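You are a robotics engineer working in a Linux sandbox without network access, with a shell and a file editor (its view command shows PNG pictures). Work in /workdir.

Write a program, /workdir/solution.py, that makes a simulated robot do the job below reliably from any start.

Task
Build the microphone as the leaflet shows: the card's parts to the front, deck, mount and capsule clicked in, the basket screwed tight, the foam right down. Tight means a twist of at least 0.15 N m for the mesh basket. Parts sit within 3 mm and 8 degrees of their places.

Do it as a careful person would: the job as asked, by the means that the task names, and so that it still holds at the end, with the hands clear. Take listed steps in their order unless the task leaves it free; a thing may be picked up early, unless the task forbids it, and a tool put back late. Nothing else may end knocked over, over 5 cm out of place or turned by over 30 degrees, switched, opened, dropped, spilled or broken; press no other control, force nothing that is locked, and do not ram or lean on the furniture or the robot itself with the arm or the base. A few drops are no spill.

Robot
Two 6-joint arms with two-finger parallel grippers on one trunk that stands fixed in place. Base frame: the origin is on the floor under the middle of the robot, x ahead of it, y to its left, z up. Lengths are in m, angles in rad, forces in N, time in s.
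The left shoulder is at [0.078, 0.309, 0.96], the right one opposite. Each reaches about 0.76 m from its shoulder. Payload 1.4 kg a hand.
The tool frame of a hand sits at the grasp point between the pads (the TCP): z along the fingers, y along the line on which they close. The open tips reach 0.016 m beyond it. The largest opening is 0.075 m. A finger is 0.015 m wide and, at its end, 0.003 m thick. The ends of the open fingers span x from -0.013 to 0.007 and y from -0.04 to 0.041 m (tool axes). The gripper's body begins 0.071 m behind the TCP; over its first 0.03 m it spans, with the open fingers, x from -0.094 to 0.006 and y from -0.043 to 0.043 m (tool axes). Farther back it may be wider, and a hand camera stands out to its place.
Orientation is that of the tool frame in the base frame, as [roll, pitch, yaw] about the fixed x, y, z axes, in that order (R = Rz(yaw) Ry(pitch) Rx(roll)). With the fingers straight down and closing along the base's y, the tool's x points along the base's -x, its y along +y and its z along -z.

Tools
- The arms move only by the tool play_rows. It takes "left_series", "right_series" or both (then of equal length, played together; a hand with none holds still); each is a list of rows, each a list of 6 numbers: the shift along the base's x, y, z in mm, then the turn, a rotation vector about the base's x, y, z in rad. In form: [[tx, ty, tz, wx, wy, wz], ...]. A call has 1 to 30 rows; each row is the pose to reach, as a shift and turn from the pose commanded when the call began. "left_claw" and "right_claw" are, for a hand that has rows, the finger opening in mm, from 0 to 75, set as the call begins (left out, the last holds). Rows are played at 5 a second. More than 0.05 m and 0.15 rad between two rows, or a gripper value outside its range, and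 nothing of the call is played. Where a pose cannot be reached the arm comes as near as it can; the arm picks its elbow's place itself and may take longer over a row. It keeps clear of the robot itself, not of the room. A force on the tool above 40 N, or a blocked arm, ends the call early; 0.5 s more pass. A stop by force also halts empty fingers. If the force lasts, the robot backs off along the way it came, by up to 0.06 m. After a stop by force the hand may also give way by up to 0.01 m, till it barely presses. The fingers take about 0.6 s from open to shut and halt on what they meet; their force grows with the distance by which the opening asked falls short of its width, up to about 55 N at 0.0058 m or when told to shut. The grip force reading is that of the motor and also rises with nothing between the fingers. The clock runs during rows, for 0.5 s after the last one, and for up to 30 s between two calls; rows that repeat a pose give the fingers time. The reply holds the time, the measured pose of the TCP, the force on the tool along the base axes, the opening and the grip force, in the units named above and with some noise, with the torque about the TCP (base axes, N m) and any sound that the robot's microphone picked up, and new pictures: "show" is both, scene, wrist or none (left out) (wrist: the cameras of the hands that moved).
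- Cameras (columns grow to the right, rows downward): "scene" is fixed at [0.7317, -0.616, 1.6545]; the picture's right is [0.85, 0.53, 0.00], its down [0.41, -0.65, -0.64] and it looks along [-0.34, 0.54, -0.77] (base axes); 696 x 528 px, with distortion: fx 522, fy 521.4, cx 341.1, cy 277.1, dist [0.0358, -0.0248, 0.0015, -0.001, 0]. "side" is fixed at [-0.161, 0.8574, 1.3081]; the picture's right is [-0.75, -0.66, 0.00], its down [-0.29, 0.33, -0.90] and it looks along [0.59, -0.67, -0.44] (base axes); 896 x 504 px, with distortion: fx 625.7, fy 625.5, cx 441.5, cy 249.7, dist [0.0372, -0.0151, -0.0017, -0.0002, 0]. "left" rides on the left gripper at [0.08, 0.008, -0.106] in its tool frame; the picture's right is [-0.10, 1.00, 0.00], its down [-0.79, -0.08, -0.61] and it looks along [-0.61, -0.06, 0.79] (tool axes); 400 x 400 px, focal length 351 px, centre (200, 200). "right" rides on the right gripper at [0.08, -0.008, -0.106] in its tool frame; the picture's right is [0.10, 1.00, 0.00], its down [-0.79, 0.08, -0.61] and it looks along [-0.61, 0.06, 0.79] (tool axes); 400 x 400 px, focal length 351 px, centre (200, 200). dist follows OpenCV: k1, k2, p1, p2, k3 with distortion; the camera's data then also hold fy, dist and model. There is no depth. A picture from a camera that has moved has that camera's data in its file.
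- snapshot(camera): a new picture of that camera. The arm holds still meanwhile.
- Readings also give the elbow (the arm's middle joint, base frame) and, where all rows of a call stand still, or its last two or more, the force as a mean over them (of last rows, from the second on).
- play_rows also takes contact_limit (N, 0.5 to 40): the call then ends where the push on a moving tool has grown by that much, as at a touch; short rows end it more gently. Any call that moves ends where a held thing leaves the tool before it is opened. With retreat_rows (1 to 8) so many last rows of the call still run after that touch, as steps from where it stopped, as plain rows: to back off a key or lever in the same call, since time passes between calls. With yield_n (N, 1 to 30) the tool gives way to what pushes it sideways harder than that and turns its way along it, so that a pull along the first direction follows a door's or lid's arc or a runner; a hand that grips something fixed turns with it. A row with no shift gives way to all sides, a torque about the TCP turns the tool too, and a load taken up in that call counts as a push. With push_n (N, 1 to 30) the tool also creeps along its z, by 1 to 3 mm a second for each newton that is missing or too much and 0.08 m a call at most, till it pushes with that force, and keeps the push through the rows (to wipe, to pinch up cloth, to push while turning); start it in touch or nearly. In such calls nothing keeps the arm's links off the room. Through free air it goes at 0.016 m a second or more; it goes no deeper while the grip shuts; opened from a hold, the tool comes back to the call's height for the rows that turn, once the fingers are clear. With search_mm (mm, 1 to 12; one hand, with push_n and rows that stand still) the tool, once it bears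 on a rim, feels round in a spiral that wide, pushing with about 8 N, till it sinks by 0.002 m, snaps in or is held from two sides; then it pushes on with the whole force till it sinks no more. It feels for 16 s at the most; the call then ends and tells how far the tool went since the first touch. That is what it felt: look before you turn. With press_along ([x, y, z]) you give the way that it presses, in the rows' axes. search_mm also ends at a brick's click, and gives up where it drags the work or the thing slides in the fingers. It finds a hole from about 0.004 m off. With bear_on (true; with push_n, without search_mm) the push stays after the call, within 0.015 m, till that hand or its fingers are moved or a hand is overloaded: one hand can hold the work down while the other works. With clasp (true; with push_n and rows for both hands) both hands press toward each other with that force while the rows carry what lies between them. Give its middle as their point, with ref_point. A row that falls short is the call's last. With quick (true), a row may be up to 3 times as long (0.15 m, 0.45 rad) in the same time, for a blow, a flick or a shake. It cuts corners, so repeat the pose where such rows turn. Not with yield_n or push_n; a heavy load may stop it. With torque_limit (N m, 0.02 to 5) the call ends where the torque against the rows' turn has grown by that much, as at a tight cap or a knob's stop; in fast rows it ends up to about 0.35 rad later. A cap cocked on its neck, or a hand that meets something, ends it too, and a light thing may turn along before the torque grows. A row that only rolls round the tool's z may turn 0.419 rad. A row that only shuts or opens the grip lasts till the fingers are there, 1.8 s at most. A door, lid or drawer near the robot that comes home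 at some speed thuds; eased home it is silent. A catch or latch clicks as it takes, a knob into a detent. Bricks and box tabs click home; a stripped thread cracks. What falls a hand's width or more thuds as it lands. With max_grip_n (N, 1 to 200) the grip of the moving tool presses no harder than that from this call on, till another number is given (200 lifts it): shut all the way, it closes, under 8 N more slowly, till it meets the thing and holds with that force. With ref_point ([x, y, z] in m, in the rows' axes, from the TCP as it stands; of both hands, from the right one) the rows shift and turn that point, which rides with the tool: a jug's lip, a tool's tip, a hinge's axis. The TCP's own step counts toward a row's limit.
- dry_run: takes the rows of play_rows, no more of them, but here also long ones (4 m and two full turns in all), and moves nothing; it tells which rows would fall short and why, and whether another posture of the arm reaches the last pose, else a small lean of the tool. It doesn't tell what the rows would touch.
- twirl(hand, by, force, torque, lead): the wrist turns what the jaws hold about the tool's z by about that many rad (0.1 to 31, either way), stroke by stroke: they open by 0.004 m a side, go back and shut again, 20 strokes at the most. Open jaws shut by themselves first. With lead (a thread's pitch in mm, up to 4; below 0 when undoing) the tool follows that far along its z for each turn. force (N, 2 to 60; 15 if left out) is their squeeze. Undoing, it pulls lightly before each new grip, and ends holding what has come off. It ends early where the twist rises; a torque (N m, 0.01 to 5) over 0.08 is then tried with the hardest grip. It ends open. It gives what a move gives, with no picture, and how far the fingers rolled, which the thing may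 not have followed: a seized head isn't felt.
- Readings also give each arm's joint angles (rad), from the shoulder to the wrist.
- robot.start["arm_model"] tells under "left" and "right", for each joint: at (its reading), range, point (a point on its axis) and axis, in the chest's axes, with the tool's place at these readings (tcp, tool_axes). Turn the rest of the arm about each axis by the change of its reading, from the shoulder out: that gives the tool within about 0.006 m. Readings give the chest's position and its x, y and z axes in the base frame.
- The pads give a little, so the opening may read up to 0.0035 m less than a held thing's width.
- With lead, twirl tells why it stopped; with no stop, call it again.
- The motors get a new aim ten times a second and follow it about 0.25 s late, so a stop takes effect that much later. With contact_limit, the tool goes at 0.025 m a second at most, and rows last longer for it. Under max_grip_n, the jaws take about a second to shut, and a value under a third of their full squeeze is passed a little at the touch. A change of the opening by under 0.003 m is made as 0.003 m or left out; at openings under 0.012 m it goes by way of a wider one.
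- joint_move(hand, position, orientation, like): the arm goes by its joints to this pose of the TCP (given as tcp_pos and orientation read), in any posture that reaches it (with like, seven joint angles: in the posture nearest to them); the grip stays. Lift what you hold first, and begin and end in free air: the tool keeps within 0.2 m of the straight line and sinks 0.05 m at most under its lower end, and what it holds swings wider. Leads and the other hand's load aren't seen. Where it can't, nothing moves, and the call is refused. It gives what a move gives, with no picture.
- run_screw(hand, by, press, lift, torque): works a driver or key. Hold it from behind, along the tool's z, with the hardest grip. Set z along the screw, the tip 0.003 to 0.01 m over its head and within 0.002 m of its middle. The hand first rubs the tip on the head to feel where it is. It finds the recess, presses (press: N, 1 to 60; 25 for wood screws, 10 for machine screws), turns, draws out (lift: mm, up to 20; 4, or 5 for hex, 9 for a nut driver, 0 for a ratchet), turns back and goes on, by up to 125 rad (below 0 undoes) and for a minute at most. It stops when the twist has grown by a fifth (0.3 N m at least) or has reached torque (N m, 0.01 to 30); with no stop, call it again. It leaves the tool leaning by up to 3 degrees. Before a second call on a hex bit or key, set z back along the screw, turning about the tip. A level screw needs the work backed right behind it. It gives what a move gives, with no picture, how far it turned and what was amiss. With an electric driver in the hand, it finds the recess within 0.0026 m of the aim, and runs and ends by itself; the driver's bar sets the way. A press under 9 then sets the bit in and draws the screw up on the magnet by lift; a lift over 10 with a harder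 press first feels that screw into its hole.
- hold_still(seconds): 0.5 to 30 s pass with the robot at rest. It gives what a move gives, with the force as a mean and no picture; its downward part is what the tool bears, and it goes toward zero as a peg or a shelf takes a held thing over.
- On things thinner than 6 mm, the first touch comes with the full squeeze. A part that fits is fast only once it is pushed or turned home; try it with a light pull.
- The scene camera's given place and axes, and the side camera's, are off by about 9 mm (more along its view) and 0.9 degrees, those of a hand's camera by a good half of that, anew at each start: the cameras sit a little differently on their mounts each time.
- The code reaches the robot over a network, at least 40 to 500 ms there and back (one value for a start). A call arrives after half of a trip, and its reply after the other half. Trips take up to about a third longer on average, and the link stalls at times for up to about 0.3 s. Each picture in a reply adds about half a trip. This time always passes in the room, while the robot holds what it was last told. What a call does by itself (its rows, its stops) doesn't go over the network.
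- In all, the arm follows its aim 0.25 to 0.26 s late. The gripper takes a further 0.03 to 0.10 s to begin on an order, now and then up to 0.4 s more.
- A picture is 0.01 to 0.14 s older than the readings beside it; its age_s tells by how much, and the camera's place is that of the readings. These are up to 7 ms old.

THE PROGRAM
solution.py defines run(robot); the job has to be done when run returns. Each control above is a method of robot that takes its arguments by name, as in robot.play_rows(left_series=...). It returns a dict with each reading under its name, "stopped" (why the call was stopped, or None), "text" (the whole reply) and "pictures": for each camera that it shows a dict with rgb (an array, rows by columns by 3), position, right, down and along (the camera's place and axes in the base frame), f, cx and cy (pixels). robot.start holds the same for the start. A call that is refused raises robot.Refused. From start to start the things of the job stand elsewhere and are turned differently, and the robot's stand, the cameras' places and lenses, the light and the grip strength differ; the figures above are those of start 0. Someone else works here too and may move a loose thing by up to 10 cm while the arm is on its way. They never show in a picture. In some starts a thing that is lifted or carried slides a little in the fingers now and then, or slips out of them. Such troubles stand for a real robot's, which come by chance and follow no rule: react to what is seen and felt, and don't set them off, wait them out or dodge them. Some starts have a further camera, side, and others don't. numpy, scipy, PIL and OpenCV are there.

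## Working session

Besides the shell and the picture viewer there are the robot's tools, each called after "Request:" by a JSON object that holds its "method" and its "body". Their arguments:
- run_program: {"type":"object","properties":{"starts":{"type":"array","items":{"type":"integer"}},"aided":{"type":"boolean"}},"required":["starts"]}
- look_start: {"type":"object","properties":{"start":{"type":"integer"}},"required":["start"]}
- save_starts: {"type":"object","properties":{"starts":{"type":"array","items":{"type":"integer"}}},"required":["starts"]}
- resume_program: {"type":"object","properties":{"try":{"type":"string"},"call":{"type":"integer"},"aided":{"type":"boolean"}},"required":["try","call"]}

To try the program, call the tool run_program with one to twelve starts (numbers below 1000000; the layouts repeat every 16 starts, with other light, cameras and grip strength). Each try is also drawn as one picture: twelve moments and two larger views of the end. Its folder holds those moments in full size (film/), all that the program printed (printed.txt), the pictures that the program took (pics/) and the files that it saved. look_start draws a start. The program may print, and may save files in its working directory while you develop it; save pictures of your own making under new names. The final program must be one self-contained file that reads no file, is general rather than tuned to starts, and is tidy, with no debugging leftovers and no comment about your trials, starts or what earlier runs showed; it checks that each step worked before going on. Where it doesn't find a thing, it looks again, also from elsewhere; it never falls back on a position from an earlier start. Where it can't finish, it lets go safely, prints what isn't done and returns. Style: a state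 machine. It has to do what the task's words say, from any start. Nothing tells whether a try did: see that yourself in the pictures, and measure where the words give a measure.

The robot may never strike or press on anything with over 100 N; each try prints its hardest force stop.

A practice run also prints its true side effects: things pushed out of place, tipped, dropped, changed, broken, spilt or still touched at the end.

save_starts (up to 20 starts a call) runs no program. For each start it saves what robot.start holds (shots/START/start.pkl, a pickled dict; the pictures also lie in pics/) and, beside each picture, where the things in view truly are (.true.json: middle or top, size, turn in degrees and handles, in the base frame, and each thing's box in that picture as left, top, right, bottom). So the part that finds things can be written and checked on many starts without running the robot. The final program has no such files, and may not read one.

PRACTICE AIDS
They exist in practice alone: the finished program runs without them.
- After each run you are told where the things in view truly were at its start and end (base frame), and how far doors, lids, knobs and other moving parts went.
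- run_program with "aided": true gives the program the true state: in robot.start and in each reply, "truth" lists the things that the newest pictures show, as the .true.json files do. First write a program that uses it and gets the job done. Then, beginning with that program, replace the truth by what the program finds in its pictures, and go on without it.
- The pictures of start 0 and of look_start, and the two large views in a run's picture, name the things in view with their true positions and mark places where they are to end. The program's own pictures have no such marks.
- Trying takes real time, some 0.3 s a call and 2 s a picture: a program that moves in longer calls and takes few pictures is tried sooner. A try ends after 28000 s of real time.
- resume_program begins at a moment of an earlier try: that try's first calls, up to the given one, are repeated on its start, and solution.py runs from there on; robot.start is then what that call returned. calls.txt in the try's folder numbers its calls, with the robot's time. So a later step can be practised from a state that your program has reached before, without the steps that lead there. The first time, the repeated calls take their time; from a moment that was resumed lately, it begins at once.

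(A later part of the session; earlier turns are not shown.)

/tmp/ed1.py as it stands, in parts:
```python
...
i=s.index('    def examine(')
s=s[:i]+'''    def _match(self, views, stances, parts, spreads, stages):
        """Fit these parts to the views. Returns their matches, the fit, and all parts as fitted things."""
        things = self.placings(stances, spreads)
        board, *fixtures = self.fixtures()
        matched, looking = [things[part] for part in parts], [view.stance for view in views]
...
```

```bash
cd /workdir; for f in runs/0[4-6]*/trace.txt; do l=$(awk '/CHECK card/{f=1} f&&/ex T card/{x=$0} /CHOOSE tube/{exit} END{print x}' $f | grep -o "card [0-9/]*\|yaw[-0-9]* tilt[0-9]*" | tr '\n' ' '); [ -n "$l" ] && echo -n "$(echo $f | cut -d/ -f2 | sed 's/_start/:/') $l| "; done; echo; for r in 050_start78 051_start78 049_start78 045_start46 062_start110; do [ -f runs/$r/trace.txt ] && grep -E "find card|ex .*card|  move" runs/$r/trace.txt | sed -n 1,12p | cut -c1-140; echo; done
```

```text
043:0 card 59/85/32 yaw0 tilt0 | 043:6 card 75/67/155 yaw-1 tilt0 | 043:8 card 56/68/39 yaw1 tilt0 | 044:33 card 82/74/39 yaw0 tilt0 | 044:39 card 57/77/40 yaw-1 tilt0 | 044:45 card 79/57/42 yaw1 tilt1 | 044:46 card 59/68/37 yaw0 tilt0 | 044:47 card 81/77/164 yaw0 tilt0 | 044:5 card 58/67/38 yaw0 tilt0 | 045:48 card 82/77/34 yaw0 tilt0 | 045:55 card 100/72/39 yaw-1 tilt0 | 045:57 card 90/73/39 yaw0 tilt1 | 045:58 card 94/76/35 yaw0 tilt0 | 045:59 card 72/85/36 yaw0 tilt0 | 045:60 card 78/71/41 yaw0 tilt1 | 048:65 card 78/73/41 yaw0 tilt0 | 048:73 card 68/88/40 yaw0 tilt1 | 048:76 card 84/74/32 yaw-1 tilt0 | 048:77 card 56/77/39 yaw0 tilt0 | 048:79 card 74/73/151 yaw0 tilt1 | 049:65 card 75/71/32 yaw0 tilt0 | 049:66 card 75/71/176 yaw0 tilt0 | 049:67 card 65/59/133 yaw0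 tilt1 | 049:68 card 76/76/164 yaw0 tilt0 | 049:71 card 100/89/36 yaw-1 tilt0 | 049:74 card 97/76/34 yaw0 tilt0 | 050:69 card 84/82/37 yaw1 tilt0 | 050:70 card 75/75/174 yaw0 tilt0 | 050:71 card 100/87/35 yaw1 tilt0 | 050:72 card 60/79/48 yaw0 tilt1 | 050:75 card 97/74/37 yaw0 tilt0 | 050:78 card 58/78/45 yaw0 tilt0 | 051:72 card 66/88/38 yaw0 tilt0 | 051:78 card 62/80/39 yaw1 tilt1 | 051:80 card 83/82/36 yaw0 tilt0 | 051:81 card 92/69/36 yaw0 tilt0 | 051:82 card 77/74/153 yaw0 tilt0 | 051:83 card 70/77/146 yaw0 tilt1 | 052:87 card 97/77/37 yaw-1 tilt1 | 052:89 card 63/82/38 yaw0 tilt1 | 052:92 card 100/77/34 yaw0 tilt1 | 052:93 card 68/71/38 yaw0 tilt0 | 052:95 card 74/68/158 yaw0 tilt1 | 052:97 card 76/72/37 yaw0 tilt0 | 053:108 card 100/81/37 yaw1 tilt1 | 053:98 card 62/53/40 yaw-1 tilt1 | 062:104 card 89/71/38 yaw-1 tilt0 | 062:107 card 61/81/33 yaw0 tilt0 | 062:109 card 83/78/36 yaw0 tilt0 | 062:110 card 100/84/44 yaw179 tilt180 | 062:111 card 56/63/176 yaw0 tilt0 | 062:112 card 88/77/32 yaw0 tilt1 | 
31   find card agr0.65 odds1.48 n7387 at[343.8  38.5 787.1] up[6.2 4.9 6.1] err[-7.2  0.5  0.1]
31   move right cost0.3 w37 lean10 through=False goal=(array([365.1, -71.8, 769. ]), array([ 0.,  0., 10.]))
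52   move left cost17.7 w32 lean60 through=False goal=(array([ 369.2, -180. ,  787.2]), array([-9.7,  0. , -2.4]))
58   ex  card 99/90/128 d[ 0.4 -0.1 -0.2  0.1 -0.1  0.4] 
76   ex  card 91/95/119 d[-1.  -0.  -0.4  0.1  1.  -0.6] 
84   ex  card 100/96/136 d[-0.1 -0.1 -0.2 -0.   0.  -0.2] 
84   move left cost10.5 w32 lean80 through=False goal=None
88   ex  card 97/93/127 d[-0.2  0.1  0.  -0.   0.  -0. ] 
103   ex  card 89/82/217 87/91/473 d[-0.6 -0.1 -0.8  1.   0.  -0.1] off[-0.7  0.1 86.3][ 0.1  0.1 -0.7] TRUE xy[6. 0.] z140 yaw0 tilt0
109   ex  card 87/82/212 86/91/511 d[-0.1  0.1 -0.  -0.1 -0.8  0.1] off[-0.5 -0.3 77.6][-0.7  0.4 -0.2] TRUE xy[6. 0.] z131 yaw0 tilt0
119   ex T card 58/78/45 90/91/533 d[  1.2   0.1 -52.5  -0.7  -1.5   0.3] off[ 0.4 -0.5  0.8][-1.2  0.2  0. ] TRUE xy[6. 1.] z54 yaw0 tilt0
119   move left cost2.0 w46 lean20 through=True goal=None

31   find card agr0.66 odds1.49 n7105 at[343.8  38.1 787. ] up[6.1 5.  6.2] err[-7.2  0.1  0. ]
31   move right cost0.3 w37 lean10 through=False goal=(array([365.3, -72.2, 769. ]), array([ 0.,  0., 10.]))
57   move left cost18.0 w32 lean60 through=False goal=(array([ 369.5, -180.4,  787.2]), array([-9.7,  0. , -2.4]))
63   ex  card 98/91/129 d[ 0.   0.  -0.2  0.  -0.  -0.1] 
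83   ex  card 96/95/120 d[-0.6 -0.2 -0.1  0.1  0.6  0.7] 
92   ex  card 97/93/140 d[ 0.8  0.5 -0.3 -0.   0.1 -1.1] 
92   move right cost11.1 w32 lean100 through=False goal=(array([ 427. , -290.9,  787.2]), array([ 0. , -9.7, -2.4]))
98   ex  card 98/91/128 d[-0.1  0.2 -0.2  0.   0.1  0.2] 
113   ex  card 74/73/111 d[-0.5 -0.3  0.3 -0.2  0.7  0.5] 
121   ex  card 100/84/129 d[-0.2 -0.1 -0.4 -0.1 -0.  -0.1] 
121   move right cost8.4 w32 lean80 through=False goal=None
125   ex  card 97/94/124 d[ 0.1 -0.3 -0.  -0.  -0.   0.1] 



33   find card agr0.74 odds2.01 n8799 at[345.   37.8 787.1] up[-6.2 -5.  -6.1] err[-6.  -0.2  0.1]
33   move right cost0.4 w37 lean10 through=False goal=(array([366. , -72.5, 769. ]), array([ 0.,  0., 10.]))
66   move right cost14.1 w32 lean100 through=False goal=(array([ 426.7, -291.4,  787.2]), array([ 0. , -9.7, -2.4]))
69   ex  card 100/82/70 d[ 0.2 -0.2 -0.1 -0.   0.  -0.5] 
81   ex  card 99/73/88 d[ 0.  -0.1 -0.4  0.5 -0.2  0.5] 
87   ex  card 62/87/95 d[ 2.7 -4.3 -0.1 -0.  -0.  -6. ] 
88   ex T card 59/87/96 d[ 0.1 -0.2 -0.  -0.  -0.  -0.1] 
88   move right cost8.4 w32 lean70 through=False goal=None
92   ex  card 56/89/129 d[-2.9  5.   0.  -0.  -0.   6. ] 
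93   ex T card 58/90/129 d[ 0. -0.  0. -0. -0.  0.] 
107   ex  card 46/64/235 93/80/459 d[-2.6  0.5  8.9 -0.8 -5.5  0.3] off[ 1.7 -7.3 89.8][-5.4 -1.   1.3] TRUE xy[4. 1.] z143 yaw-180 tilt151
110   ex  card 79/66/100 d[-1.  -0.1  2.9  0.2 -3.8  0. ] off[  0.7 -12.8  88.1][-9.4 -0.5  1.2] TRUE xy[4. 1.] z143 yaw-180 tilt151
```

```bash
cd /workdir; python3 - <<'E'
import cv2,numpy as np
ims=[cv2.imread(f'runs/062_start110/ex{n:04d}.jpg') for n in (69,81,87,92)]
ims=[cv2.resize(i[:,:800],None,fx=.75,fy=.75,interpolation=cv2.INTER_AREA) for i in ims]
cv2.imwrite('/tmp/c110.png',np.vstack([np.hstack(ims[:2]),np.hstack(ims[2:])]))
E
```

```text
(no output)
```

View /tmp/c110.png

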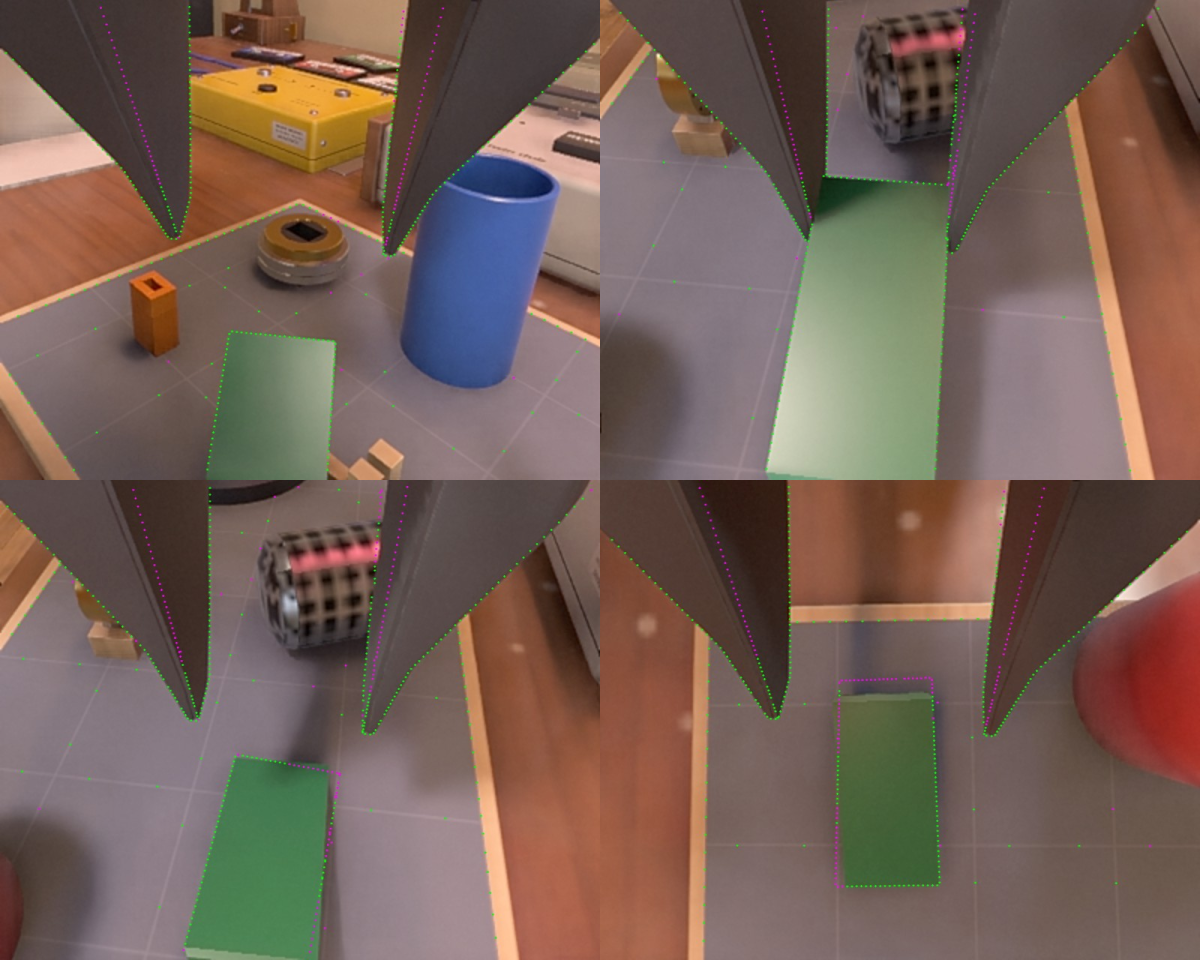

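```bash
cd /workdir; cat src/m7_find.py
```

```text
# ----------------------------------------------------------------------------- finding things

COLOUR_LOW, COLOUR_STEP = np.array([-1.5, -1.9, -2.7, 0]), np.array([0.1, 0.1, 0.3, 0.06])
COLOUR_BINS = (34, 32, 14, 7)
COARSE_PIXELS = np.stack(np.meshgrid(np.arange(0, 400, 2), np.arange(0, LOWEST_ROW, 2)), -1)
SIGHT_LINES = unit(np.array([v for v in itertools.product(range(-2, 3), repeat=3) if np.abs(v).max() == 2]))
DEVICE_TOP = 0.836
AT_REST = np.array([0.004, 0.004, 0.0004, 0.004, 0.004, 0.08])
IN_NEST = np.array([0.001, 0.001, 0.0005, 0.02, 0.02, 0.03])
LEANING = np.array([0.003, 0.003, 0.002, 0.08, 0.08, 0.08])


@functools.cache
def surface(shape, count=400):
    """Evenly spread points on a shape with their normals and materials, the sight lines open to them, and its area."""
    triangles, normals = (np.vstack([getattr(solid, name) for solid in shape.solids]) for name in ("triangles", "facing"))
    materials = np.concatenate([np.full(len(solid.facing), solid.material) for solid in shape.solids])
    areas = np.cumsum(norm(np.cross(triangles[:, 1] - triangles[:, 0], triangles[:, 2] - triangles[:, 0])) / 2)
    which, a, b = Halton(3, seed=0).random(3 * count).T
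    which = np.searchsorted(areas, which * areas[-1])
    points = np.einsum("kn,nkj->nj", [1 - np.sqrt(a), np.sqrt(a) * b, np.sqrt(a) * (1 - b)], triangles[which])
    bare = ~np.any([solid.contains(points + normals[which] * 1e-5) for solid in shape.solids], 0)
    points, which = points[bare][:count], which[bare][:count]
    eyes = shape.centre + SIGHT_LINES * 10 * shape.radius
    open_ = [(cast(points - eye, [(shape, frame(-eye))])[0] > 0.999) | (((eye - points) * normals[which]).sum(1) < 0)
             for eye in eyes]
    return np.float32(points), np.float32(normals[which]), materials[which], np.array(open_), areas[-1] * bare.mean()


def colour_density(colours, material):
    """How likely these colours are on a material, which a sheen may make paler and lighter."""
    plain, spread = np.float32(COLOURS[MATERIALS[material]])
    sheen = plain * np.float32([0.55, 0.55, 1, 1]) + np.float32([0, 0, 0.4, 0])
    return sum(0.036 * share / spread.prod() * (1 + (((colours - middle) / spread) ** 2).sum(-1) / 5) ** -4.5
               for share, middle in ((0.8, plain), (0.2, sheen)))


class Evidence:
    """How much likelier some views get when a shape is added to the things that are already placed."""

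    def __init__(self, views, things):
        self.views = views
        self.eyes = np.array([view.camera.pose() for view in views])
        colours = np.array([view.colours[:LOWEST_ROW] for view in views])
        cells = np.clip(((colours - COLOUR_LOW) / COLOUR_STEP).astype(int), 0, np.array(COLOUR_BINS) - 1)
        cells = np.ravel_multi_index(np.moveaxis(cells, -1, 0), COLOUR_BINS)
        counts = np.bincount(cells.ravel(), minlength=np.prod(COLOUR_BINS)).reshape(COLOUR_BINS) / cells.size
        self.colours = colours
        self.common = np.float32(gaussian_filter(counts, 0.6).ravel() / COLOUR_STEP.prod() + 0.003)[cells]
        self.depth, self.usual = np.full(cells.shape, np.inf, np.float32), self.common.copy()
        self._odds = {}
        for k, view in enumerate(views):
            self._paint(k, [*things, *view.fingers])

    def _paint(self, k, things):
        view = self.views[k]
        depth, _, material, _ = cast(view.rays(COARSE_PIXELS.reshape(-1, 2)), scene_in(view, things))
        depth, material = (a.reshape(COARSE_PIXELS.shape[:2]).repeat(2, 0).repeat(2, 1) for a in (depth, material))
        front = depth < self.depth[k]
        self.depth[k][front], self.usual[k][front] = depth[front], self.common[k][front]
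        for kind in set(np.unique(material[front])) - {0}:
            where = front & (material == kind)
            self.usual[k][where] = (self.common[k][where] + colour_density(self.colours[k][where], kind)) / 2

    def add(self, thing):
        for k in range(len(self.views)):
            self._paint(k, [thing])
        self._odds = {}

    def odds(self, shape):
        """For each view and each of the shape's materials, the log odds of every pixel; and those materials."""
        if shape not in self._odds:
            kinds = np.unique([solid.material for solid in shape.solids])
            ratios = [colour_density(self.colours, kind) / self.usual for kind in kinds if kind]
            ratios = [np.max(ratios, 0).clip(min=1)] * (0 in kinds) + ratios
            self._odds = {shape: (np.log(np.clip(np.stack(ratios, 1), 0.1, 12)), kinds)}
        return self._odds[shape]

    def guess(self, shape, poses, count, leniency=0):
        """The log odds of a shape in many poses, reckoned from so many points of its surface; each pixel gains the leniency."""
        points, normals, materials, open_, area = surface(shape)
        points, normals, count = points[:count], normals[:count], min(count, len(points))
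        odds, kinds = self.odds(shape)
        layer = np.searchsorted(kinds, materials[:count]) * odds[0, 0].size
        total = np.zeros(len(poses))
        for k, view in enumerate(self.views):
            local = np.float32(inverse(self.eyes[k]) @ poses)
            middle = transform(local, shape.centre)
            rows = np.nonzero((np.abs(middle[:, :2]).max(1) < 0.57 * middle[:, 2] + shape.radius) & (middle[:, 2] > 0.03))[0]
            local = local[rows]
            eye = inverse(local)[:, :3, 3]
            x, y, z = np.moveaxis(local[:, :3, :3] @ points.T + local[:, :3, 3:], 1, 0)
            z = np.maximum(z, 0.02)
            u, v = (np.rint(a / z * np.float32(view.focal) + np.float32(c)).astype(np.int32) for a, c in zip((x, y), view.centre))
            shown = (u >= 0) & (u < 400) & (v >= 0) & (v < LOWEST_ROW)
            pixel = (v * 400 + u) * shown
            shown &= open_[((eye - shape.centre) @ SIGHT_LINES.T).argmax(1), :count] & (z < self.depth[k].take(pixel) + 0.004)
            size = np.maximum(np.float32(eye) @ normals.T - (points * normals).sum(1), 0) / (z * z * z)
            total[rows] += ((odds[k].take(pixel + layer) + leniency) * size * shown).sum(1) * view.focal ** 2 * area / count
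        return total

    def weigh(self, shape, pose):
        """The log odds of a shape in one pose, and the number of pixels that it shows with, for each view."""
        odds, kinds = self.odds(shape)
        result = np.zeros((len(self.views), 2))
        for k, view in enumerate(self.views):
            local = inverse(self.eyes[k]) @ pose
            corners = view.project(transform(local, shape.corners))
            low, high = (np.clip(c, 0, (400, LOWEST_ROW)).astype(int) for c in (corners.min(0), corners.max(0) + 1))
            step = 1 + int(np.sqrt((high - low).prod()) / 70)
            u, v = grid(*(np.arange(a, b, step) for a, b in zip(low, high)))
            depth, _, material, _ = cast(view.rays(np.c_[u, v]), [(shape, local)])
            shown = depth < self.depth[k, v, u] + 0.004
            result[k] = np.array([odds[k, np.searchsorted(kinds, material[shown]), v[shown], u[shown]].sum(), shown.sum()]) * step ** 2
        return result.T

    def darkness(self, mark, poses):
        """How much the pictures speak for a dark mark in each of these poses, in pixels."""
        total = np.zeros(len(poses))
        for k, view in enumerate(self.views):
            local = transform(inverse(self.eyes[k]) @ poses, mark.points)
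            pixels, middle = view.project(local), local.mean(1)
            shown = (view.shows(pixels) & (local[..., 2] < read_pixels(self.depth[k].clip(max=9), pixels) + 0.004)).all(1)
            facing = np.maximum(-((poses[:, :3, 2] @ self.eyes[k][:3, :3]) * middle).sum(1), 0)
            contrast = read_pixels(np.ascontiguousarray(view.colours[..., 2]), pixels) @ mark.weights
            total += shown * mark.area * facing * view.focal ** 2 / middle[:, 2] ** 3 * (contrast / mark.contrast - 0.5)
        return total

    def climb(self, shape, poses, spread, rounds, count, constrain=lambda poses: poses):
        """Improve each pose by ever smaller random nudges. Returns them, best first."""
        random = np.random.default_rng(0)
        for scale in np.geomspace(1, 0.2, rounds):
            nudges = random.normal(size=(12, len(poses), 6)) * spread * scale
            nudges[0] = 0
            trials = constrain(nudged(poses @ frame(shape.centre), nudges) @ frame(-shape.centre))
            scores = self.guess(shape, trials.reshape(-1, 4, 4), count).reshape(len(nudges), -1)
            poses = trials[scores.argmax(0), np.arange(len(poses))]
        return poses[np.argsort(-scores.max(0))]


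def distinct(poses, turns, pivot, apart, angle, count):
    """The first few poses that differ from each other by a shift of the pivot or by a turn."""
    chosen = []
    while len(poses) and len(chosen) < count:
        chosen.append(poses[0])
        alike = np.einsum("nij,tij->nt", poses[:, :3, :3], (poses[0] @ turns)[:, :3, :3]).max(1) >= 1 + 2 * np.cos(angle) - 1e-9
        poses = poses[~alike | (norm(transform(poses, pivot) - transform(poses[0], pivot)) > apart)]
    return np.array(chosen)


def attitudes(part, rests):
    """The different poses at the origin that these rests of a part come to, turned all round."""
    poses = np.vstack([turned(Z, ALL_ROUND) @ rest for rest in rests])
    return distinct(poses, part.turns, ORIGIN, 0.1, 0.3, len(poses))


class Sighting(NamedTuple):
    """A pose with its log odds, its size in pixels and the share of its edges that the pictures have."""
    pose: np.ndarray
    odds: float
    size: float
    agreement: float

    def is_sure(self):
        return self.agreement > 0.58 and self.odds > 0.1 * self.size > 15

    def merit(self):
        return (max(self.odds, 0) + 0.3 * self.size) * self.agreement ** 1.5


class Finder:
    """Finds where a part lies on the bench, from some views."""

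    def __init__(self, views, things, shelves):
        self.views, self.things, self.shelves = views, list(things), shelves
        self.evidence = Evidence(views, things)

    def ground(self, points):
        """The height of what lies under these points."""
        height = np.full(points.shape[:-1], TABLE)
        for shelf in self.shelves:
            over = shelf.distance(points * [1, 1, 0] + Z * shelf.pose[2, 3]) < 0
            height[over] = np.maximum(height[over], shelf.top())
        return height

    def grounded(self, shape, poses):
        points = transform(poses, shape.outer)
        return shifted(poses, Z * (self.ground(points) - points[..., 2]).max(-1)[..., None])

    def overlap(self, shape, poses):
        """The share of a shape that would lie inside the things already placed, in each pose."""
        points = transform(poses, (surface(shape)[0][:12] + shape.centre) / 2)
        inside = np.zeros(points.shape[:-1], bool)
        for thing in self.things:
            local = transform(inverse(thing.pose()), points)
            near = norm(local - thing.shape.centre) < thing.shape.radius
            inside[near] |= np.any([solid.contains(local[near]) for solid in thing.shape.solids], 0)
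        return inside.mean(-1)

    def candidates(self, part, low, high):
        """Likely poses of a part whose middle lies between two corners on the ground."""
        shape, evidence = part.shape, self.evidence
        step = np.clip(shape.radius / 3.5, 0.006, 0.02)
        x, y = grid(*(np.arange(a, b + step, step) for a, b in zip(low, high)))
        places = np.c_[x, y, 0 * x]
        places = frame(places + Z * self.ground(places)[:, None])
        ways = attitudes(part, [*part.rests, *part.leans])
        poses = places[:, None] @ ways[np.random.default_rng(0).integers(len(ways), size=(len(x), 2))]
        poses = poses.reshape(-1, 4, 4)
        poses = poses[np.argsort(-evidence.guess(shape, poses, 16, 0.7))[:1500]]
        poses = poses[np.lexsort([-evidence.guess(shape, poses, 64, 0.7), self.overlap(shape, poses) > 0.25])]
        peaks = transform(distinct(poses, part.turns, shape.centre, shape.radius, np.pi, 3), shape.centre)
        poses = (frame(peaks * [1, 1, 0])[:, None] @ ways).reshape(-1, 4, 4)
        ground = functools.partial(self.grounded, shape)
        poses = evidence.climb(shape, poses, [step, step, 0, 0, 0, 0.25], 6, 100, ground)
        poses = poses[np.argsort(self.overlap(shape, poses) > 0.25, kind="stable")]
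        level = distinct(poses, part.turns, shape.centre, 0.008, 0.6, 4)
        middle = frame(transform(level[0], shape.centre))
        level = np.vstack([level, middle @ turned(Z, [np.pi]) @ inverse(middle) @ level[0]])
        level = evidence.climb(shape, level, [0.003, 0.003, 0, 0, 0, 0.12], 8, 400, ground)
        leaning = evidence.climb(shape, np.vstack([level, level]), [0.004, 0.004, 0, 0.25, 0.25, 0.2], 14, 300, ground)
        return level, distinct(leaning, part.turns, shape.centre, 0.008, 0.4, 3)

    def refine(self, shape, pose, spread, stages=(7, 4, 2.5)):
        """The sighting that fits the edges best, near a pose."""
        shown = self.evidence.weigh(shape, pose)[1]
        thing = loose(pose, shape, spread, pivot=shape.centre)
        sights = [(self.views[k], [thing], [*self.things, *self.views[k].fingers]) for k in np.argsort(-shown)[:5] if shown[k]]
        fit = Fit(sights, thing.unknowns, stages)
        odds, size = self.evidence.weigh(shape, thing.pose()).sum(1)
        return Sighting(rigid(thing.pose()), odds, size, fit.agreement(thing)[0])

    def find(self, part, low, high, nests=()):
        """The best sighting of a part between two corners on the ground, or in one of its nests."""
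        level, leaning = self.candidates(part, low, high)
        options = [self.refine(part.shape, pose, AT_REST) for pose in level]
        options += [self.refine(part.shape, pose, IN_NEST) for pose in (self.likeliest(part, nests) if len(nests) else ())]
        best = max(options, key=Sighting.merit)
        tilted = [self.refine(part.shape, pose, LEANING) for pose in leaning]
        tilted = [s for s in tilted if abs((self.grounded(part.shape, s.pose) - s.pose)[2, 3]) < 0.004]
        tilted = max(tilted, key=Sighting.merit, default=best)
        askew = np.abs(tilted.pose[2, :3] - best.pose[2, :3]).max() > 0.07
        best = tilted if askew and tilted.merit() > 1.04 * best.merit() else best
        if part.mark:
            return best._replace(pose=self.by_mark(part, best.pose))
        if part.ends and part.ends.evidence(self.views, self.things, best.pose) < -CLEAR_ENDS:
            pose = self.grounded(part.shape, best.pose @ part.ends.flip)
            return self.refine(part.shape, pose, LEANING if askew else AT_REST, (14, 7, 4, 2.5))
        return best

    def by_mark(self, part, pose):
        """Of the poses that look alike but for the part's mark, the one with the mark where the pictures have it."""
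        poses = pose @ part.mark.turns
        return poses[self.evidence.darkness(part.mark, poses).argmax()]

    def likeliest(self, part, poses):
        """A few different ones of these poses that suit the colours in the pictures best."""
        poses = poses[np.argsort(-self.evidence.guess(part.shape, poses, 200))]
        return distinct(poses, part.turns, part.shape.centre, 0.003, 0.12, 5)

    def find_leaflet(self, board):
        """The best sighting of the leaflet, which stands beside the board."""
        def best_near(poses):
            return max((self.refine(LEAFLET, pose, [0.02, 0.02, 0, 0, 0, 0.04], (20, 14, 9, 5, 2.5)) for pose in poses),
                       key=lambda sighting: sighting.agreement ** 6 * sighting.size)

        x, y, side = grid((-0.03, 0.015, 0.06), np.arange(0.47, 0.72, 0.025), (-1, 1))
        rough = best_near(board @ frame(np.c_[x, side * y, 0 * x + TABLE - MAT])).pose
        x, yaw = grid((-0.02, 0, 0.02), (-0.06, 0, 0.06))
        return best_near(rough @ frame(X * x[:, None], about(Z, yaw)))

    def devices(self, board):
        """Blocks that cover whatever stands behind the board, from where the bare table ends."""
        xs, ys = np.arange(0.114, 0.22, 0.003), np.arange(-0.47, 0.48, 0.02)
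        y, x = grid(ys, xs)
        points = transform(board, np.c_[x, y, 0 * x + TABLE - MAT])
        bare, seen = np.zeros((2, len(x)))
        for view, eye, depth in zip(self.views, self.evidence.eyes, self.evidence.depth):
            local = transform(inverse(eye), points)
            pixels = view.project(local)[:, None]
            shown = view.shows(pixels)[:, 0] & (local[:, 2] > 0) & (read_pixels(depth.clip(max=9), pixels)[:, 0] > local[:, 2])
            weight = shown * (eye[0, 3] < points[:, 0]) / local[:, 2] ** 2
            bare += weight * view.likeness(np.full(len(x), MATERIALS.index("table")), pixels)[:, 0]
            seen += weight
        taken = ((bare + 1) / (seen + 2) < 0.35).reshape(len(ys), len(xs))
        taken = taken & np.c_[taken[:, 2:], np.ones((len(ys), 2), bool)]
        taken[:, -1] = True
        known = (seen.reshape(taken.shape) > 0).mean(1) > 0.5
        blocks = []
        for low, high in itertools.pairwise((-1, -0.3, -0.15, 0, 0.15, 0.3, 1)):
            near = known & (ys > low - 0.08) & (ys < high + 0.08)
            front = np.percentile(xs[taken.argmax(1)][near], 25) if near.sum() > 2 else xs[0]
            blocks.append(box_between((front - 0.007, low - 0.01, -0.05), (0.6, high + 0.01, DEVICE_TOP - MAT), board))
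        return blocks

    def accept(self, shape, pose):
        self.things.append(fixed(pose, shape))
        self.evidence.add(self.things[-1])
```

```bash
cd /workdir; cat src/mb_scout.py; sed -n 95,245p src/m8_bench.py
```

```text
# ----------------------------------------------------------------------------- looking round

WORKPLACE = np.array([0.45, -0.06, MAT])
SEARCHED = np.array([[-0.16, -0.42, 0], [0.13, 0.42, 0]])
SEARCH_ORDER = ("foam", "tube", "foot", "card", "basket", "deck", "capsule", "mount")


def in_open_view(cameras, points):
    """Which points each camera pose shows beside and between its fingers, and how far off they are."""
    local = transform(inverse(cameras), points)
    u, v = np.moveaxis(local[..., :2] / np.maximum(local[..., 2:], 1e-3) * 351 + 200, -1, 0)
    inside = (local[..., 2] > 0) & (np.abs(u - 200) < 180) & (v > 20)
    return inside & ((v < 150) | ((np.abs(u - 200) < 70) & (v < 290))), norm(local)


def patch(low, high, step=0.03):
    """Points at the height of the parts, between two corners on the ground."""
    x, y = grid(*(np.linspace(a, b, 2 + int((b - a) / step)) for a, b in zip(low[:2], high[:2])))
    return np.c_[x, y, 0 * x + MAT + 0.02]


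class Scout:
    """Searches the bench with the hands' cameras."""

    def __init__(self, hands):
        self.hands, self.bench, self.rig = hands, hands.bench, hands.rig

    def view_from(self, arm, q):
        self.hands.go(arm, q)
        return self.bench.views(arm)[0]

    def free_arms(self):
        """The arms that hold nothing, one after the other, each with wide fingers and the bench to itself."""
        for arm in self.rig.arms.values():
            if not arm.held:
                self.hands.get_ready(arm)
                yield arm

    def overview(self):
        """One view from high up for each hand."""
        views = []
        for arm in self.free_arms():
            side = np.sign(SHOULDER[arm.hand][1])
            q, sight = camera_poses(arm, WORKPLACE - Y * side * 0.06, (0.42, 0.5), (200, 110), 6000)
            roll = np.abs((arm.pose(q) @ arm.camera_seat())[:, 2, 0])
            cost = roll - 3 * sight @ unit([0.3, -side, -1.1]) + 10 * (self.bench.space(arm).clearance(q) < 0.03)
            views += self.view_from(arm, q[cost.argmin()])
        return views

    def cover(self, points, count, distances=(0.27, 0.42)):
        """So many views for each free hand, which between them show these points."""
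        views, seen = [], np.zeros(len(points))
        for arm in self.free_arms():
            own = np.where((points[:, 1] - points[:, 1].mean()) * np.sign(SHOULDER[arm.hand][1]) > -0.05, 1, 0.3)
            targets = points[RANDOM.choice(len(points), 24, p=own / own.sum())]
            q = np.vstack([camera_poses(arm, target, distances, (200, 95), 300)[0] for target in targets])
            q = q[self.bench.space(arm).clearance(q) > 0.03]
            cameras = arm.pose(q) @ arm.camera_seat()
            shown, far = in_open_view(cameras, points)
            steep = cameras[:, 2, 3:] - points[:, 2] > 0.55 * far
            worth = shown * steep * np.minimum(1, np.mean(distances) / far) ** 4 * own
            for _ in range(count if len(q) else 0):
                best = (24 * worth @ 0.3 ** seen / len(points) - travel(arm.joints(), q)).argmax()
                views += self.view_from(arm, q[best])
                seen += worth[best]
                worth[travel(q[best], q) < 0.08] *= 0.3
        return views

    def nests(self, part):
        """The places off the ground where a part can be."""
        nests = [self.bench.board @ nest for nest in part.nests]
        return np.array(nests + list(part.way_home() if part.base in self.bench.built and part in self.bench.lost else ()))

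    def survey(self):
        """Calibrate the arms, and find the furniture and the parts. Returns the parts that remain doubtful."""
        bench = self.bench
        views = self.overview()
        views += self.cover(transform(find_board(views), patch((-0.13, -0.39), (0.13, 0.39)) - Z * MAT), 5)
        fit, agreement = bench.calibrate(views)
        if agreement <= GOOD_CALIBRATION:
            for arm in self.rig.arms.values():
                arm.errors = Unknown(ARM_ERROR_SPREAD, ARM_ERROR_MEAN)
            raise Trouble("the mat does not show clearly")
        fit.learn(*(arm.errors for arm in self.rig.arms.values()))
        finder = bench.finder(views, bench.parts)
        leaflet = finder.find_leaflet(bench.board)
        if leaflet.agreement > 0.6:
            bench.leaflet = leaflet.pose
            finder.accept(LEAFLET, leaflet.pose)
        corners, doubtful = transform(bench.board, SEARCHED)[:, :2], []
        for part in sorted(bench.parts, key=lambda part: SEARCH_ORDER.index(part.name)):
            sighting = finder.find(part, *corners, self.nests(part))
            part.pose = sighting.pose
            if sighting.is_sure():
                finder.accept(part.shape, part.pose)
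            else:
                doubtful.append(part)
        tall = UNSEEN_ROOM[2:] if bench.leaflet is None else [block.moved(bench.leaflet) for block in LEAFLET_HULL]
        bench.furniture = [TABLE_TOP, *(block.moved(bench.board) for block in BOARD_HULL), *finder.devices(bench.board), *tall]
        return doubtful

    def locate(self, part):
        """Search for a part round its last known place, then all over the bench, then round the best guess."""
        bench, place = self.bench, part.middle()
        wanted, sought = (bench.built, bench.microphone()) if part is bench.foot else ([part], part)
        whole = transform(bench.board, SEARCHED * 1.1)
        for reach, count in ((0.14, 2), (None, 4), (0.05, 2)):
            low, high = whole if reach is None else np.minimum([place - reach, place + reach], [whole[1, 0], 1, 1])
            views = bench.steady(self.cover(patch(low, high), count, (0.27, 0.42) if reach is None else (0.2, 0.36)))
            sighting = bench.finder(views, wanted).find(sought, low[:2], high[:2], self.nests(part))
            place = transform(sighting.pose, sought.shape.centre)
            if sighting.is_sure():
                bench.place(part, sighting.pose)
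                return
        raise Trouble(f"the {part.name} is nowhere to be seen")

    def face(self, part):
        """Bring the nearer hand's camera to see a part of the microphone from its front or back. Returns that arm."""
        arm = min(self.rig.arms.values(), key=lambda arm: norm(SHOULDER[arm.hand] - part.middle()))
        self.hands.get_ready(arm)
        other = self.rig.other(arm)
        return self.hands.watch(other, transform(part.home(), part.shape.centre), [other.pose()], self.bench.foot.pose[:3, 0])

    def tell_ends(self, part):
        """Look closely at the ends of a lying part, to see which is which."""
        blocks, evidence = self.bench.blocks([part]), 0.0
        for end in (part.pose @ part.ends.flip, part.pose):
            target, options = transform(end, part.ends.patches.mean((0, 1))), []
            normal = max(part.ends.normals @ end[:3, :3].T, key=lambda normal: normal[2])
            for arm in self.rig.arms.values():
                q, sight = camera_poses(arm, target, (0.14, 0.3), (200, 130), 4000)
                eyes = (arm.pose(q) @ arm.camera_seat())[:, :3, 3]
                lines = target + (eyes - target) * np.linspace(0.03, 0.6, 30)[:, None, None]
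                open_ = np.min([block.distance(lines).min(0) for block in blocks], 0) > 0.001
                worth = -(sight @ normal) / norm(eyes - target) ** 2 * open_ * (Space(arm, blocks).clearance(q) > 0.025)
                options += [(worth.max(), arm, q[worth.argmax()])] if len(q) else []
            worth, arm, q = max(options, key=lambda option: option[0])
            if worth > 7:
                self.hands.get_ready(arm)
                finder = self.bench.finder(self.bench.steady(self.view_from(arm, q)), [part])
                sighting = finder.refine(part.shape, part.pose, AT_REST, FROM_AFAR)
                if sighting.agreement < GOOD_MATCH:
                    raise Lost(part)
                evidence += part.ends.evidence(finder.views, finder.things, sighting.pose)
                if evidence > 0.6:
                    break
        if evidence < 0:
            part.pose = part.pose @ part.ends.flip

    def lose(self, part):
        if part not in self.lost:
            self.lost.append(part)

    def blocks(self, without=()):
        """All that is in the way, with room for the lost parts wherever they may have got to."""
        blocks = [block.moved(part.pose) for part in self.standing(without) for block in part.hull]
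        for part in (part for part in self.lost if part not in without):
            top = max(p.pose[2, 3] + 2 * p.shape.radius for p in self.built) if part is self.foot else MAT + 0.08
            blocks.append(box_between((*(part.pose[:2, 3] - 0.13), TABLE), (*(part.pose[:2, 3] + 0.13), top)))
        return self.furniture + blocks

    def bystanders(self, part):
        """The blocks of all that a hand has no business to come close to while it moves a part."""
        loose_parts = self.standing([part, *self.built])
        return self.furniture[2:] + [block.moved(other.pose) for other in loose_parts for block in other.hull]

    def failures_near(self, arm, tools):
        """How many attempts of this arm have gone wrong with its tool in much the same poses."""
        return sum((hand == arm.hand) & (norm((tools - tool)[..., :2, 3]) < 0.015)
                   & ((tools[..., :3, :3] * tool[:3, :3]).sum((-1, -2)) > 1 + 2 * np.cos(0.27)) for hand, tool in self.failures)

    @staticmethod
    def load(arm):
        return arm.held.balls(arm.grip) if arm.held else None

    def body(self, arm, q=None):
        """Balls that cover an arm with what it holds."""
        balls = [finger_balls(arm.opening)[::4], finger_balls(WIDE_OPEN)[::3], hand_balls(arm)]
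        balls += [self.load(arm)] * bool(arm.held)
        return placed_balls(arm, arm.joints() if q is None else q, np.vstack(balls))

    def space(self, arm, without=()):
        return Space(arm, self.blocks(without), self.body(self.rig.other(arm)), load=self.load(arm))

    def fixtures(self):
        things = [fixed(self.board, BOARD), fixed(self.board @ frame(RACK_PLACE), RACK),
                  fixed(self.board @ frame(HOLDER_PLACE), HOLDER)]
        return things if self.leaflet is None else [*things, fixed(self.leaflet, LEAFLET)]

    def finder(self, views, wanted, others=()):
        """A finder for the wanted parts among all that is known."""
        known = self.standing(wanted)
        shelves = [BOARD_HULL[0].moved(self.board)] + [p.hull[0].moved(p.pose) for p in known if p is self.foot]
        return Finder(views, [*self.fixtures(), *others, *(fixed(part.pose, part.shape) for part in known)], shelves)

    def views(self, *arms):
        """New views from these arms, and the stances of both."""
        pictures = self.rig.photograph(*arms)
        stances = {arm: Stance(arm) for arm in self.rig.arms.values()}
        return [View(stances[arm], pictures[arm.hand], self.tint[arm.hand]) for arm in arms], stances

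    def find_tints(self, sights):
        """Take the colour that the mat has in each camera, half in the shade, as that camera's tint."""
        pixels = np.transpose(grid(np.arange(4, 400, 8), np.arange(4, LOWEST_ROW, 8)))
        for hand in HANDS:
            own = [(view, things) for view, things, _ in sights if view.stance.arm.hand == hand]
            mat = np.vstack([view.rgb[pixels[:, 1], pixels[:, 0]][cast(view.rays(pixels), scene_in(view, things))[2] == 1]
                             for view, things in own])
            self.tint[hand] = commonest_colour(mat) * HALF_SHADE if len(mat) > 100 else MAT_COLOUR
            for view, _ in own:
                view.balance(self.tint[hand])

    def calibrate(self, views):
        """Find the mat, and from it and the fingers the arms' errors. Returns the fit and how well it matched."""
        board = loose(find_board(views), BOARD, [0.04, 0.04, 0, 0, 0, 0.08])
        unknowns = [u for view in views for u in view.stance.unknowns] + board.unknowns
        sights = [(view, [board, *view.fingers], []) for view in views]
        Fit([(view, [board], []) for view in views], unknowns, (120, 70))
        for _ in range(4):
            self.find_tints(sights)
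            Fit(sights, unknowns, (50, 40, 25, 25))
            self.find_tints(sights)
            fit = Fit(sights, unknowns, (14, 14, 9, 6, 4, 3, 2.5))
            matches = {arm: np.median([[fit.agreement(thing, view)[0] for thing in things]
                                       for view, things, _ in sights if view.stance.arm is arm], 0).min()
                       for arm in self.rig.arms.values()}
            if min(matches.values()) > GOOD_CALIBRATION:
                break
            min(matches, key=matches.get).errors.value[12:15] = RANDOM.normal(size=3) * ARM_ERROR_SPREAD[12:15]
        self.board = rigid(board.pose())
        return fit, min(matches.values())

    def steady(self, views):
        """Correct the places of these views by the mat."""
        board, *fixtures = self.fixtures()
        Fit([(view, [board, *view.fingers], fixtures) for view in views],
            [u for view in views for u in view.stance.unknowns], FROM_NEAR)
        return views

    def placings(self, stances, spreads):
        """Every part as a thing to fit: in a hand, on the foot, or at rest; spreads gives their freedom."""
        foot_shift = Unknown(spreads.get(self.foot, FOOT_SLIDE))
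        things = {}
        for part in self.parts:
            arm = self.holder(part)
            if arm:
                things[part] = stances[arm].carrying(lambda x, grip=arm.grip: small_motion(x) @ grip,
                                                     [Unknown(spreads.get(part, IN_HAND))], part.shape)
            elif part.pose is not None:
                spread = np.zeros(6) if part is self.foot else spreads.get(part, IN_PLACE)
                own = loose(part.pose, part.shape, spread, pivot=part.shape.centre)
                things[part] = own if part not in self.built else Placed(
                    lambda x, y, place=own.place, foot=self.foot.pose: nudged(foot, x) @ inverse(foot) @ place(y),
                    [foot_shift, *own.unknowns], part.shape)
        return things

    def _match(self, views, stances, parts, spreads, stages):
        """Fit these parts to the views. Returns their matches, the fit, and all parts as fitted things."""
        things = self.placings(stances, spreads)
        board, *fixtures = self.fixtures()
        matched, looking = [things[part] for part in parts], [view.stance for view in views]
        hiding = fixtures + [thing for part, thing in things.items() if part not in parts]
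        hiding += [finger for stance in stances.values() if stance not in looking for finger in stance.fingers()]
        traced = [*matched, board, *(finger for view in views for finger in view.fingers)]
        fit = Fit([(view, traced, hiding) for view in views], [u for thing in looking + matched for u in thing.unknowns], stages)
        colours = colour_agreement(views, traced + hiding)
        return {part: Match(*fit.agreement(thing), colour) for part, thing, colour in zip(parts, matched, colours)}, fit, things

    def _suppose(self, part, pose, stances):
        arm = self.holder(part)
        if arm:
            arm.grip = rigid(inverse(stances[arm].pose()) @ pose)
        else:
            part.pose = rigid(pose)

    def examine(self, arms, parts, spreads=None, stages=FROM_AFAR, trials=()):
        """Look from these arms and correct the poses of these parts. Returns how well each one matched.

        trials are further poses in which the first part may be.
        """
        views, stances = self.views(*arms)
        outcomes = [self._match(views, stances, parts, spreads or {}, stages)]
        if len(trials):
            finder = self.finder(views, parts[:1], [finger for stance in stances.values() for finger in stance.fingers()])
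            for pose in finder.likeliest(parts[0], trials):
                self._suppose(parts[0], pose, stances)
                outcomes.append(self._match(views, stances, parts, spreads or {}, stages))
        merits = [matches[parts[0]].merit() for matches, _, _ in outcomes]
        matches, fit, things = outcomes[np.argmax([1.1 * merits[0], *merits[1:]])]
        fit.apply()
        for arm in arms:
            arm.trim = small_motion(stances[arm].unknowns[1].value)
        for part, thing in things.items():
            self._suppose(part, thing.pose(), stances)
        part, pose = parts[0], things[parts[0]].pose()
        if part.ends and matches[part].quality > 0.7 and part.ends.evidence(views, [*self.fixtures(), *things.values()], pose) < -CLEAR_ENDS:
            self._suppose(part, pose @ part.ends.flip, stances)
            raise Trouble(f"the {part.name} is the other way round")
        return matches
```

```bash
cd /workdir; sed -n 42,202p src/m6_parts.py
```

```text
def moved(holds, motions, penalty=0.0):
    """The holds, and their images under motions that leave the gripped faces the same."""
    return holds + [(motion @ pose, width, own + penalty) for motion in motions for pose, width, own in holds]


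def post(radius, low, high, pose=np.eye(4)):
    return Block(pose @ frame(Z * (low + high) / 2e3), np.array([radius, radius, (high - low) / 2]) / 1e3, True)


def brick(x, y, z):
    return box_between(*np.transpose([limits(extent) for extent in (x, y, z)]) / 1e3)


def tipped(shape, angle=90, roll=0):
    """The pose of a shape on the ground at the origin, rolled about its axis and then tipped forward; in degrees."""
    pose = turned(X, np.radians(angle)) @ turned(Z, np.radians(roll)) @ frame(-shape.centre)
    return shifted(pose, -Z * transform(pose, shape.corners)[:, 2].min())


class Mark:
    """A dark rectangle in a round face at the top of a part, and the turns that change nothing else; in mm."""

    def __init__(self, half, surround, height, contrast, turns):
        points = np.transpose(grid(*(np.linspace(-a, a, 19) for a in surround), [height]))
        points = points[norm(points[:, :2] / surround) <= 1]
        inside = (np.abs(points[:, :2]) < half).all(1)
        self.points, self.weights = points / 1e3, ~inside / (~inside).sum() - inside / inside.sum()
        self.area, self.contrast, self.turns = 4e-6 * np.prod(half), contrast, np.array(turns)


class Ends:
    """Tells a part's ends apart: in like patches of points on the one, the brightness is rougher than a limit.

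    flip turns the part end for end, and so takes these patches to the smooth end.
    """

    def __init__(self, patches, normals, limit, flip):
        self.patches, self.normals, self.limit, self.flip = patches / 1e3, normals, limit, flip
        trends = np.c_[np.ones(patches.shape[1]), patches[0]]
        self.without_trend = np.eye(len(trends)) - trends @ np.linalg.pinv(trends, 1e-9)

    def _roughness(self, view, scene, pose):
        local = inverse(view.camera.pose()) @ pose
        points = transform(local, self.patches.reshape(-1, 3)).reshape(self.patches.shape)
        pixels, middles = view.project(points), points.mean(1)
        depth = cast(view.rays(pixels.reshape(-1, 2)), scene)[0].reshape(pixels.shape[:2])
        facing = -((self.normals @ local[:3, :3].T) * unit(middles)).sum(1)
        shown = (view.shows(pixels) & (depth > points[..., 2] - 0.004)).all(1) & (facing > np.maximum(0.35, 8 * norm(middles) ** 2))
        if pixels[shown, :, 0].size < 40:
            return 0.0
        brightness = np.log(read_pixels(view.image.mean(2), pixels[shown]) + 0.06)
        return np.log((brightness @ self.without_trend).std(1).mean() / self.limit + 0.01)

    def evidence(self, views, things, pose):
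        """Above 0 where the views speak for this pose, below 0 where they have the part end for end."""
        scenes = [(view, scene_in(view, [*things, *view.fingers])) for view in views]
        return sum(self._roughness(*scene, pose) - self._roughness(*scene, pose @ self.flip) for scene in scenes)


class Part:
    """One part of the microphone: how it looks, how to hold it and where it belongs.

    turns lists the poses that leave it unchanged, rests the ways it is laid on level ground, leans the other
    ways it may lie there, nests its places on the board. It sits on its base at the height seat. On the way
    there it passes the mouths of its guides at those heights above the seat, and from engaged downward it stays
    in them by itself; all three in mm. It is gripped with the force squeeze, or only up to its width if that
    is 0, and clicks in at the force click.
    """

    def __init__(self, name, shape, hull, holds, turns, rests, base=None, seat=0, mouths=(0,), engaged=0, squeeze=25,
                 click=0, weight=0, nests=(), leans=(), mark=None, ends=None):
        self.name, self.shape, self.hull, self.turns, self.rests = name, shape, hull, np.array(turns), rests
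        self.holds = Holds(*map(np.array, zip(*holds)))
        self.base, self.seat, self.mouths, self.engaged = base, seat / 1e3, np.array(mouths) / 1e3, engaged / 1e3
        self.squeeze, self.click, self.weight = squeeze, click, weight
        self.nests, self.leans, self.mark, self.ends = nests, leans, mark, ends
        self.skin = np.vstack([block.skin() for block in hull])
        self.round = len(turns) > 2
        self.pose = None

    def home(self):
        return self.base.pose @ frame(Z * self.seat)

    def middle(self):
        return transform(self.pose, self.shape.centre)

    def is_guided(self):
        """Whether the part stands in line with its home, no higher than the first of its mouths."""
        if not self.base or self.base.pose is None or self.pose is None:
            return False
        local = inverse(self.home()) @ self.likest(self.pose, self.home())
        return norm(local[:2, 3]) < 0.008 and local[2, 2] > 0.95 and -0.006 < local[2, 3] < self.mouths[0] + 0.004

    def rise(self):
        """How far the part stands above its home."""
        return (inverse(self.home()) @ self.likest(self.pose, self.home()))[2, 3]

    def way_home(self):
        """Poses on the part's way down through its guides."""
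        return self.home() @ frame(Z * np.arange(0, self.mouths[0] + 0.003, 0.002)[:, None])

    def balls(self, pose):
        return np.c_[transform(pose, self.skin), np.zeros(len(self.skin))]

    def likest(self, pose, model):
        """The same pose of the part, described as nearly like a model pose as its symmetry allows."""
        poses = pose @ self.turns
        pose = poses[(poses[:, :3, :3] * model[:3, :3]).sum((1, 2)).argmax()]
        return pose @ turned(Z, heading((inverse(pose) @ model)[:2, 0])) if self.round else pose


def end_for_end(length):
    return frame(Z * length / 1e3, about(X, np.pi))


def kit():
    """The parts in the leaflet's order."""
    standing, half_turns, all_turns = np.eye(4), turned(Z, ACROSS_FACES), turned(Z, ALL_ROUND)
    disc = frame(Z * 0.0273)
    slot = np.transpose(grid(np.linspace(-5.6, 5.6, 15), np.linspace(-3, 3, 9), [29]))
    outward = about(Z, np.arange(48) * np.pi / 24)[..., 0]
    mesh = 22.4 * outward[:, None] + Z * np.linspace(56, 64, 9)[:, None]
    foot = Part("foot", FOOT,
                [post(56, 0, 16.3), post(23, 16.3, 54), *(brick(x, 4.4, (54, 128)) for x in ((13.5, 18.4), (-18.4, -13.5)))],
                from_above(36.8, ACROSS_WIDTH, 98, 24), [standing], [standing], squeeze=55, weight=13.3)
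    card = Part("card", CARD, [brick(16, 1.2, (0, 66)), brick(9.6, (-12.4, 0), (12, 43.4))],
                from_above(2.4, ACROSS_FACES, 52, 12) + from_above(32, ACROSS_WIDTH, 42, 20, 0.5)
                + [hold for height in (8, 15, 22, 30, 37, 44)
                   for hold in from_aside(32, ACROSS_WIDTH, height, min(7, 14.8 - height / 4.1), abs(height - 37) / 40)]
                + [hold for side in (-1, 1) for hold in from_aside(19.2, [side * np.pi / 2], 37, -1.6, 6, [side])],
                [standing], [tipped(CARD, 104), tipped(CARD, -90)],
                foot, 54, [74], 57, 20, nests=frame(RACK_PLACE, about(Z, ACROSS_WIDTH)),
                leans=[tipped(CARD, 52), tipped(CARD, 90, 58), tipped(CARD, 90, -58)])
    tube = Part("tube", TUBE, [post(23, 0, 80)],
                moved(from_above(45.8, ALL_ROUND, 54, 24) + from_above(45.8, ALL_ROUND, 65, 13, 1.5)
                      + from_aside(45.8, ALL_ROUND, 56, 12), [end_for_end(79.7)]),
                [*all_turns, *(all_turns @ end_for_end(79.7))], [standing, tipped(TUBE)], foot, 48, [80, 6])
    deck = Part("deck", DECK, [post(23, 0, 15.2), post(19.6, 15.2, 21.6)], from_above(45.6, ALL_ROUND, 8, 8),
                half_turns, [standing], tube, 74, [6], 2, 55, 24,
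                leans=[tipped(DECK, 180)], mark=Mark((8.3, 5.8), (10.3, 10.3), 21, 0.4, turned(Z, np.radians(np.arange(-90, 90, 1.5)))))
    mount = Part("mount", MOUNT, [brick(8, 5.5, (0, 29))],
                 from_above(16, ACROSS_WIDTH, 16, 12) + from_above(11, ACROSS_FACES, 16, 12)
                 + moved(from_aside(16, ACROSS_WIDTH, 21, 3.7) + from_aside(11, ACROSS_FACES, 21, 6), [end_for_end(29)]),
                 half_turns, [standing, tipped(MOUNT), tipped(MOUNT, 90, 90)], deck, 10, [12], 5, 50, 18,
                 mark=Mark((4.3, 1.7), (7.5, 4.6), 29, 0.25, [standing, end_for_end(29)]),
                 ends=Ends(slot[None], Z[None], 0.085, end_for_end(29)))
    capsule = Part("capsule", CAPSULE, [post(16, -4.8, 4.8, disc @ turned(X, np.pi / 2)), brick(7, 4.7, (0, 13))],
                   from_above(32, ACROSS_WIDTH, 19, 16) + from_above(9.6, ACROSS_FACES, 24, 16, 0.5)
                   + moved(from_aside(32, ACROSS_WIDTH, 27, 3),
                           disc @ turned(Y, np.radians([-40, -20, 20, 40, 140, 160, 180, 200, 220])) @ inverse(disc), 1.0),
                   half_turns, [tipped(CAPSULE)], mount, 21, [8], 4, 40, 18,
                   nests=[frame(HOLDER_PLACE + Z * 0.0035, about(Z, np.pi / 2))],
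                   leans=[tipped(CAPSULE, angle, 90) for angle in (65, 110, 155)])
    basket = Part("basket", BASKET, [post(23, 0, 70)],
                  from_above(45, ALL_ROUND, 40, 20) + moved(from_aside(45, ALL_ROUND, 42, 12), [end_for_end(66)]),
                  all_turns, [standing, tipped(BASKET)], deck, 16, [59, 5.6], 6.5, 14,
                  ends=Ends(mesh, outward, 0.13, end_for_end(68)))
    foam = Part("foam", FOAM, [post(29, 0, 64)], from_above(57.6, ALL_ROUND, 30, 20) + from_aside(57.6, ALL_ROUND, 35, 14),
                all_turns, [standing, tipped(FOAM)], basket, 16, [54], 46, 0)
    return [foot, card, tube, deck, mount, capsule, basket, foam]
```

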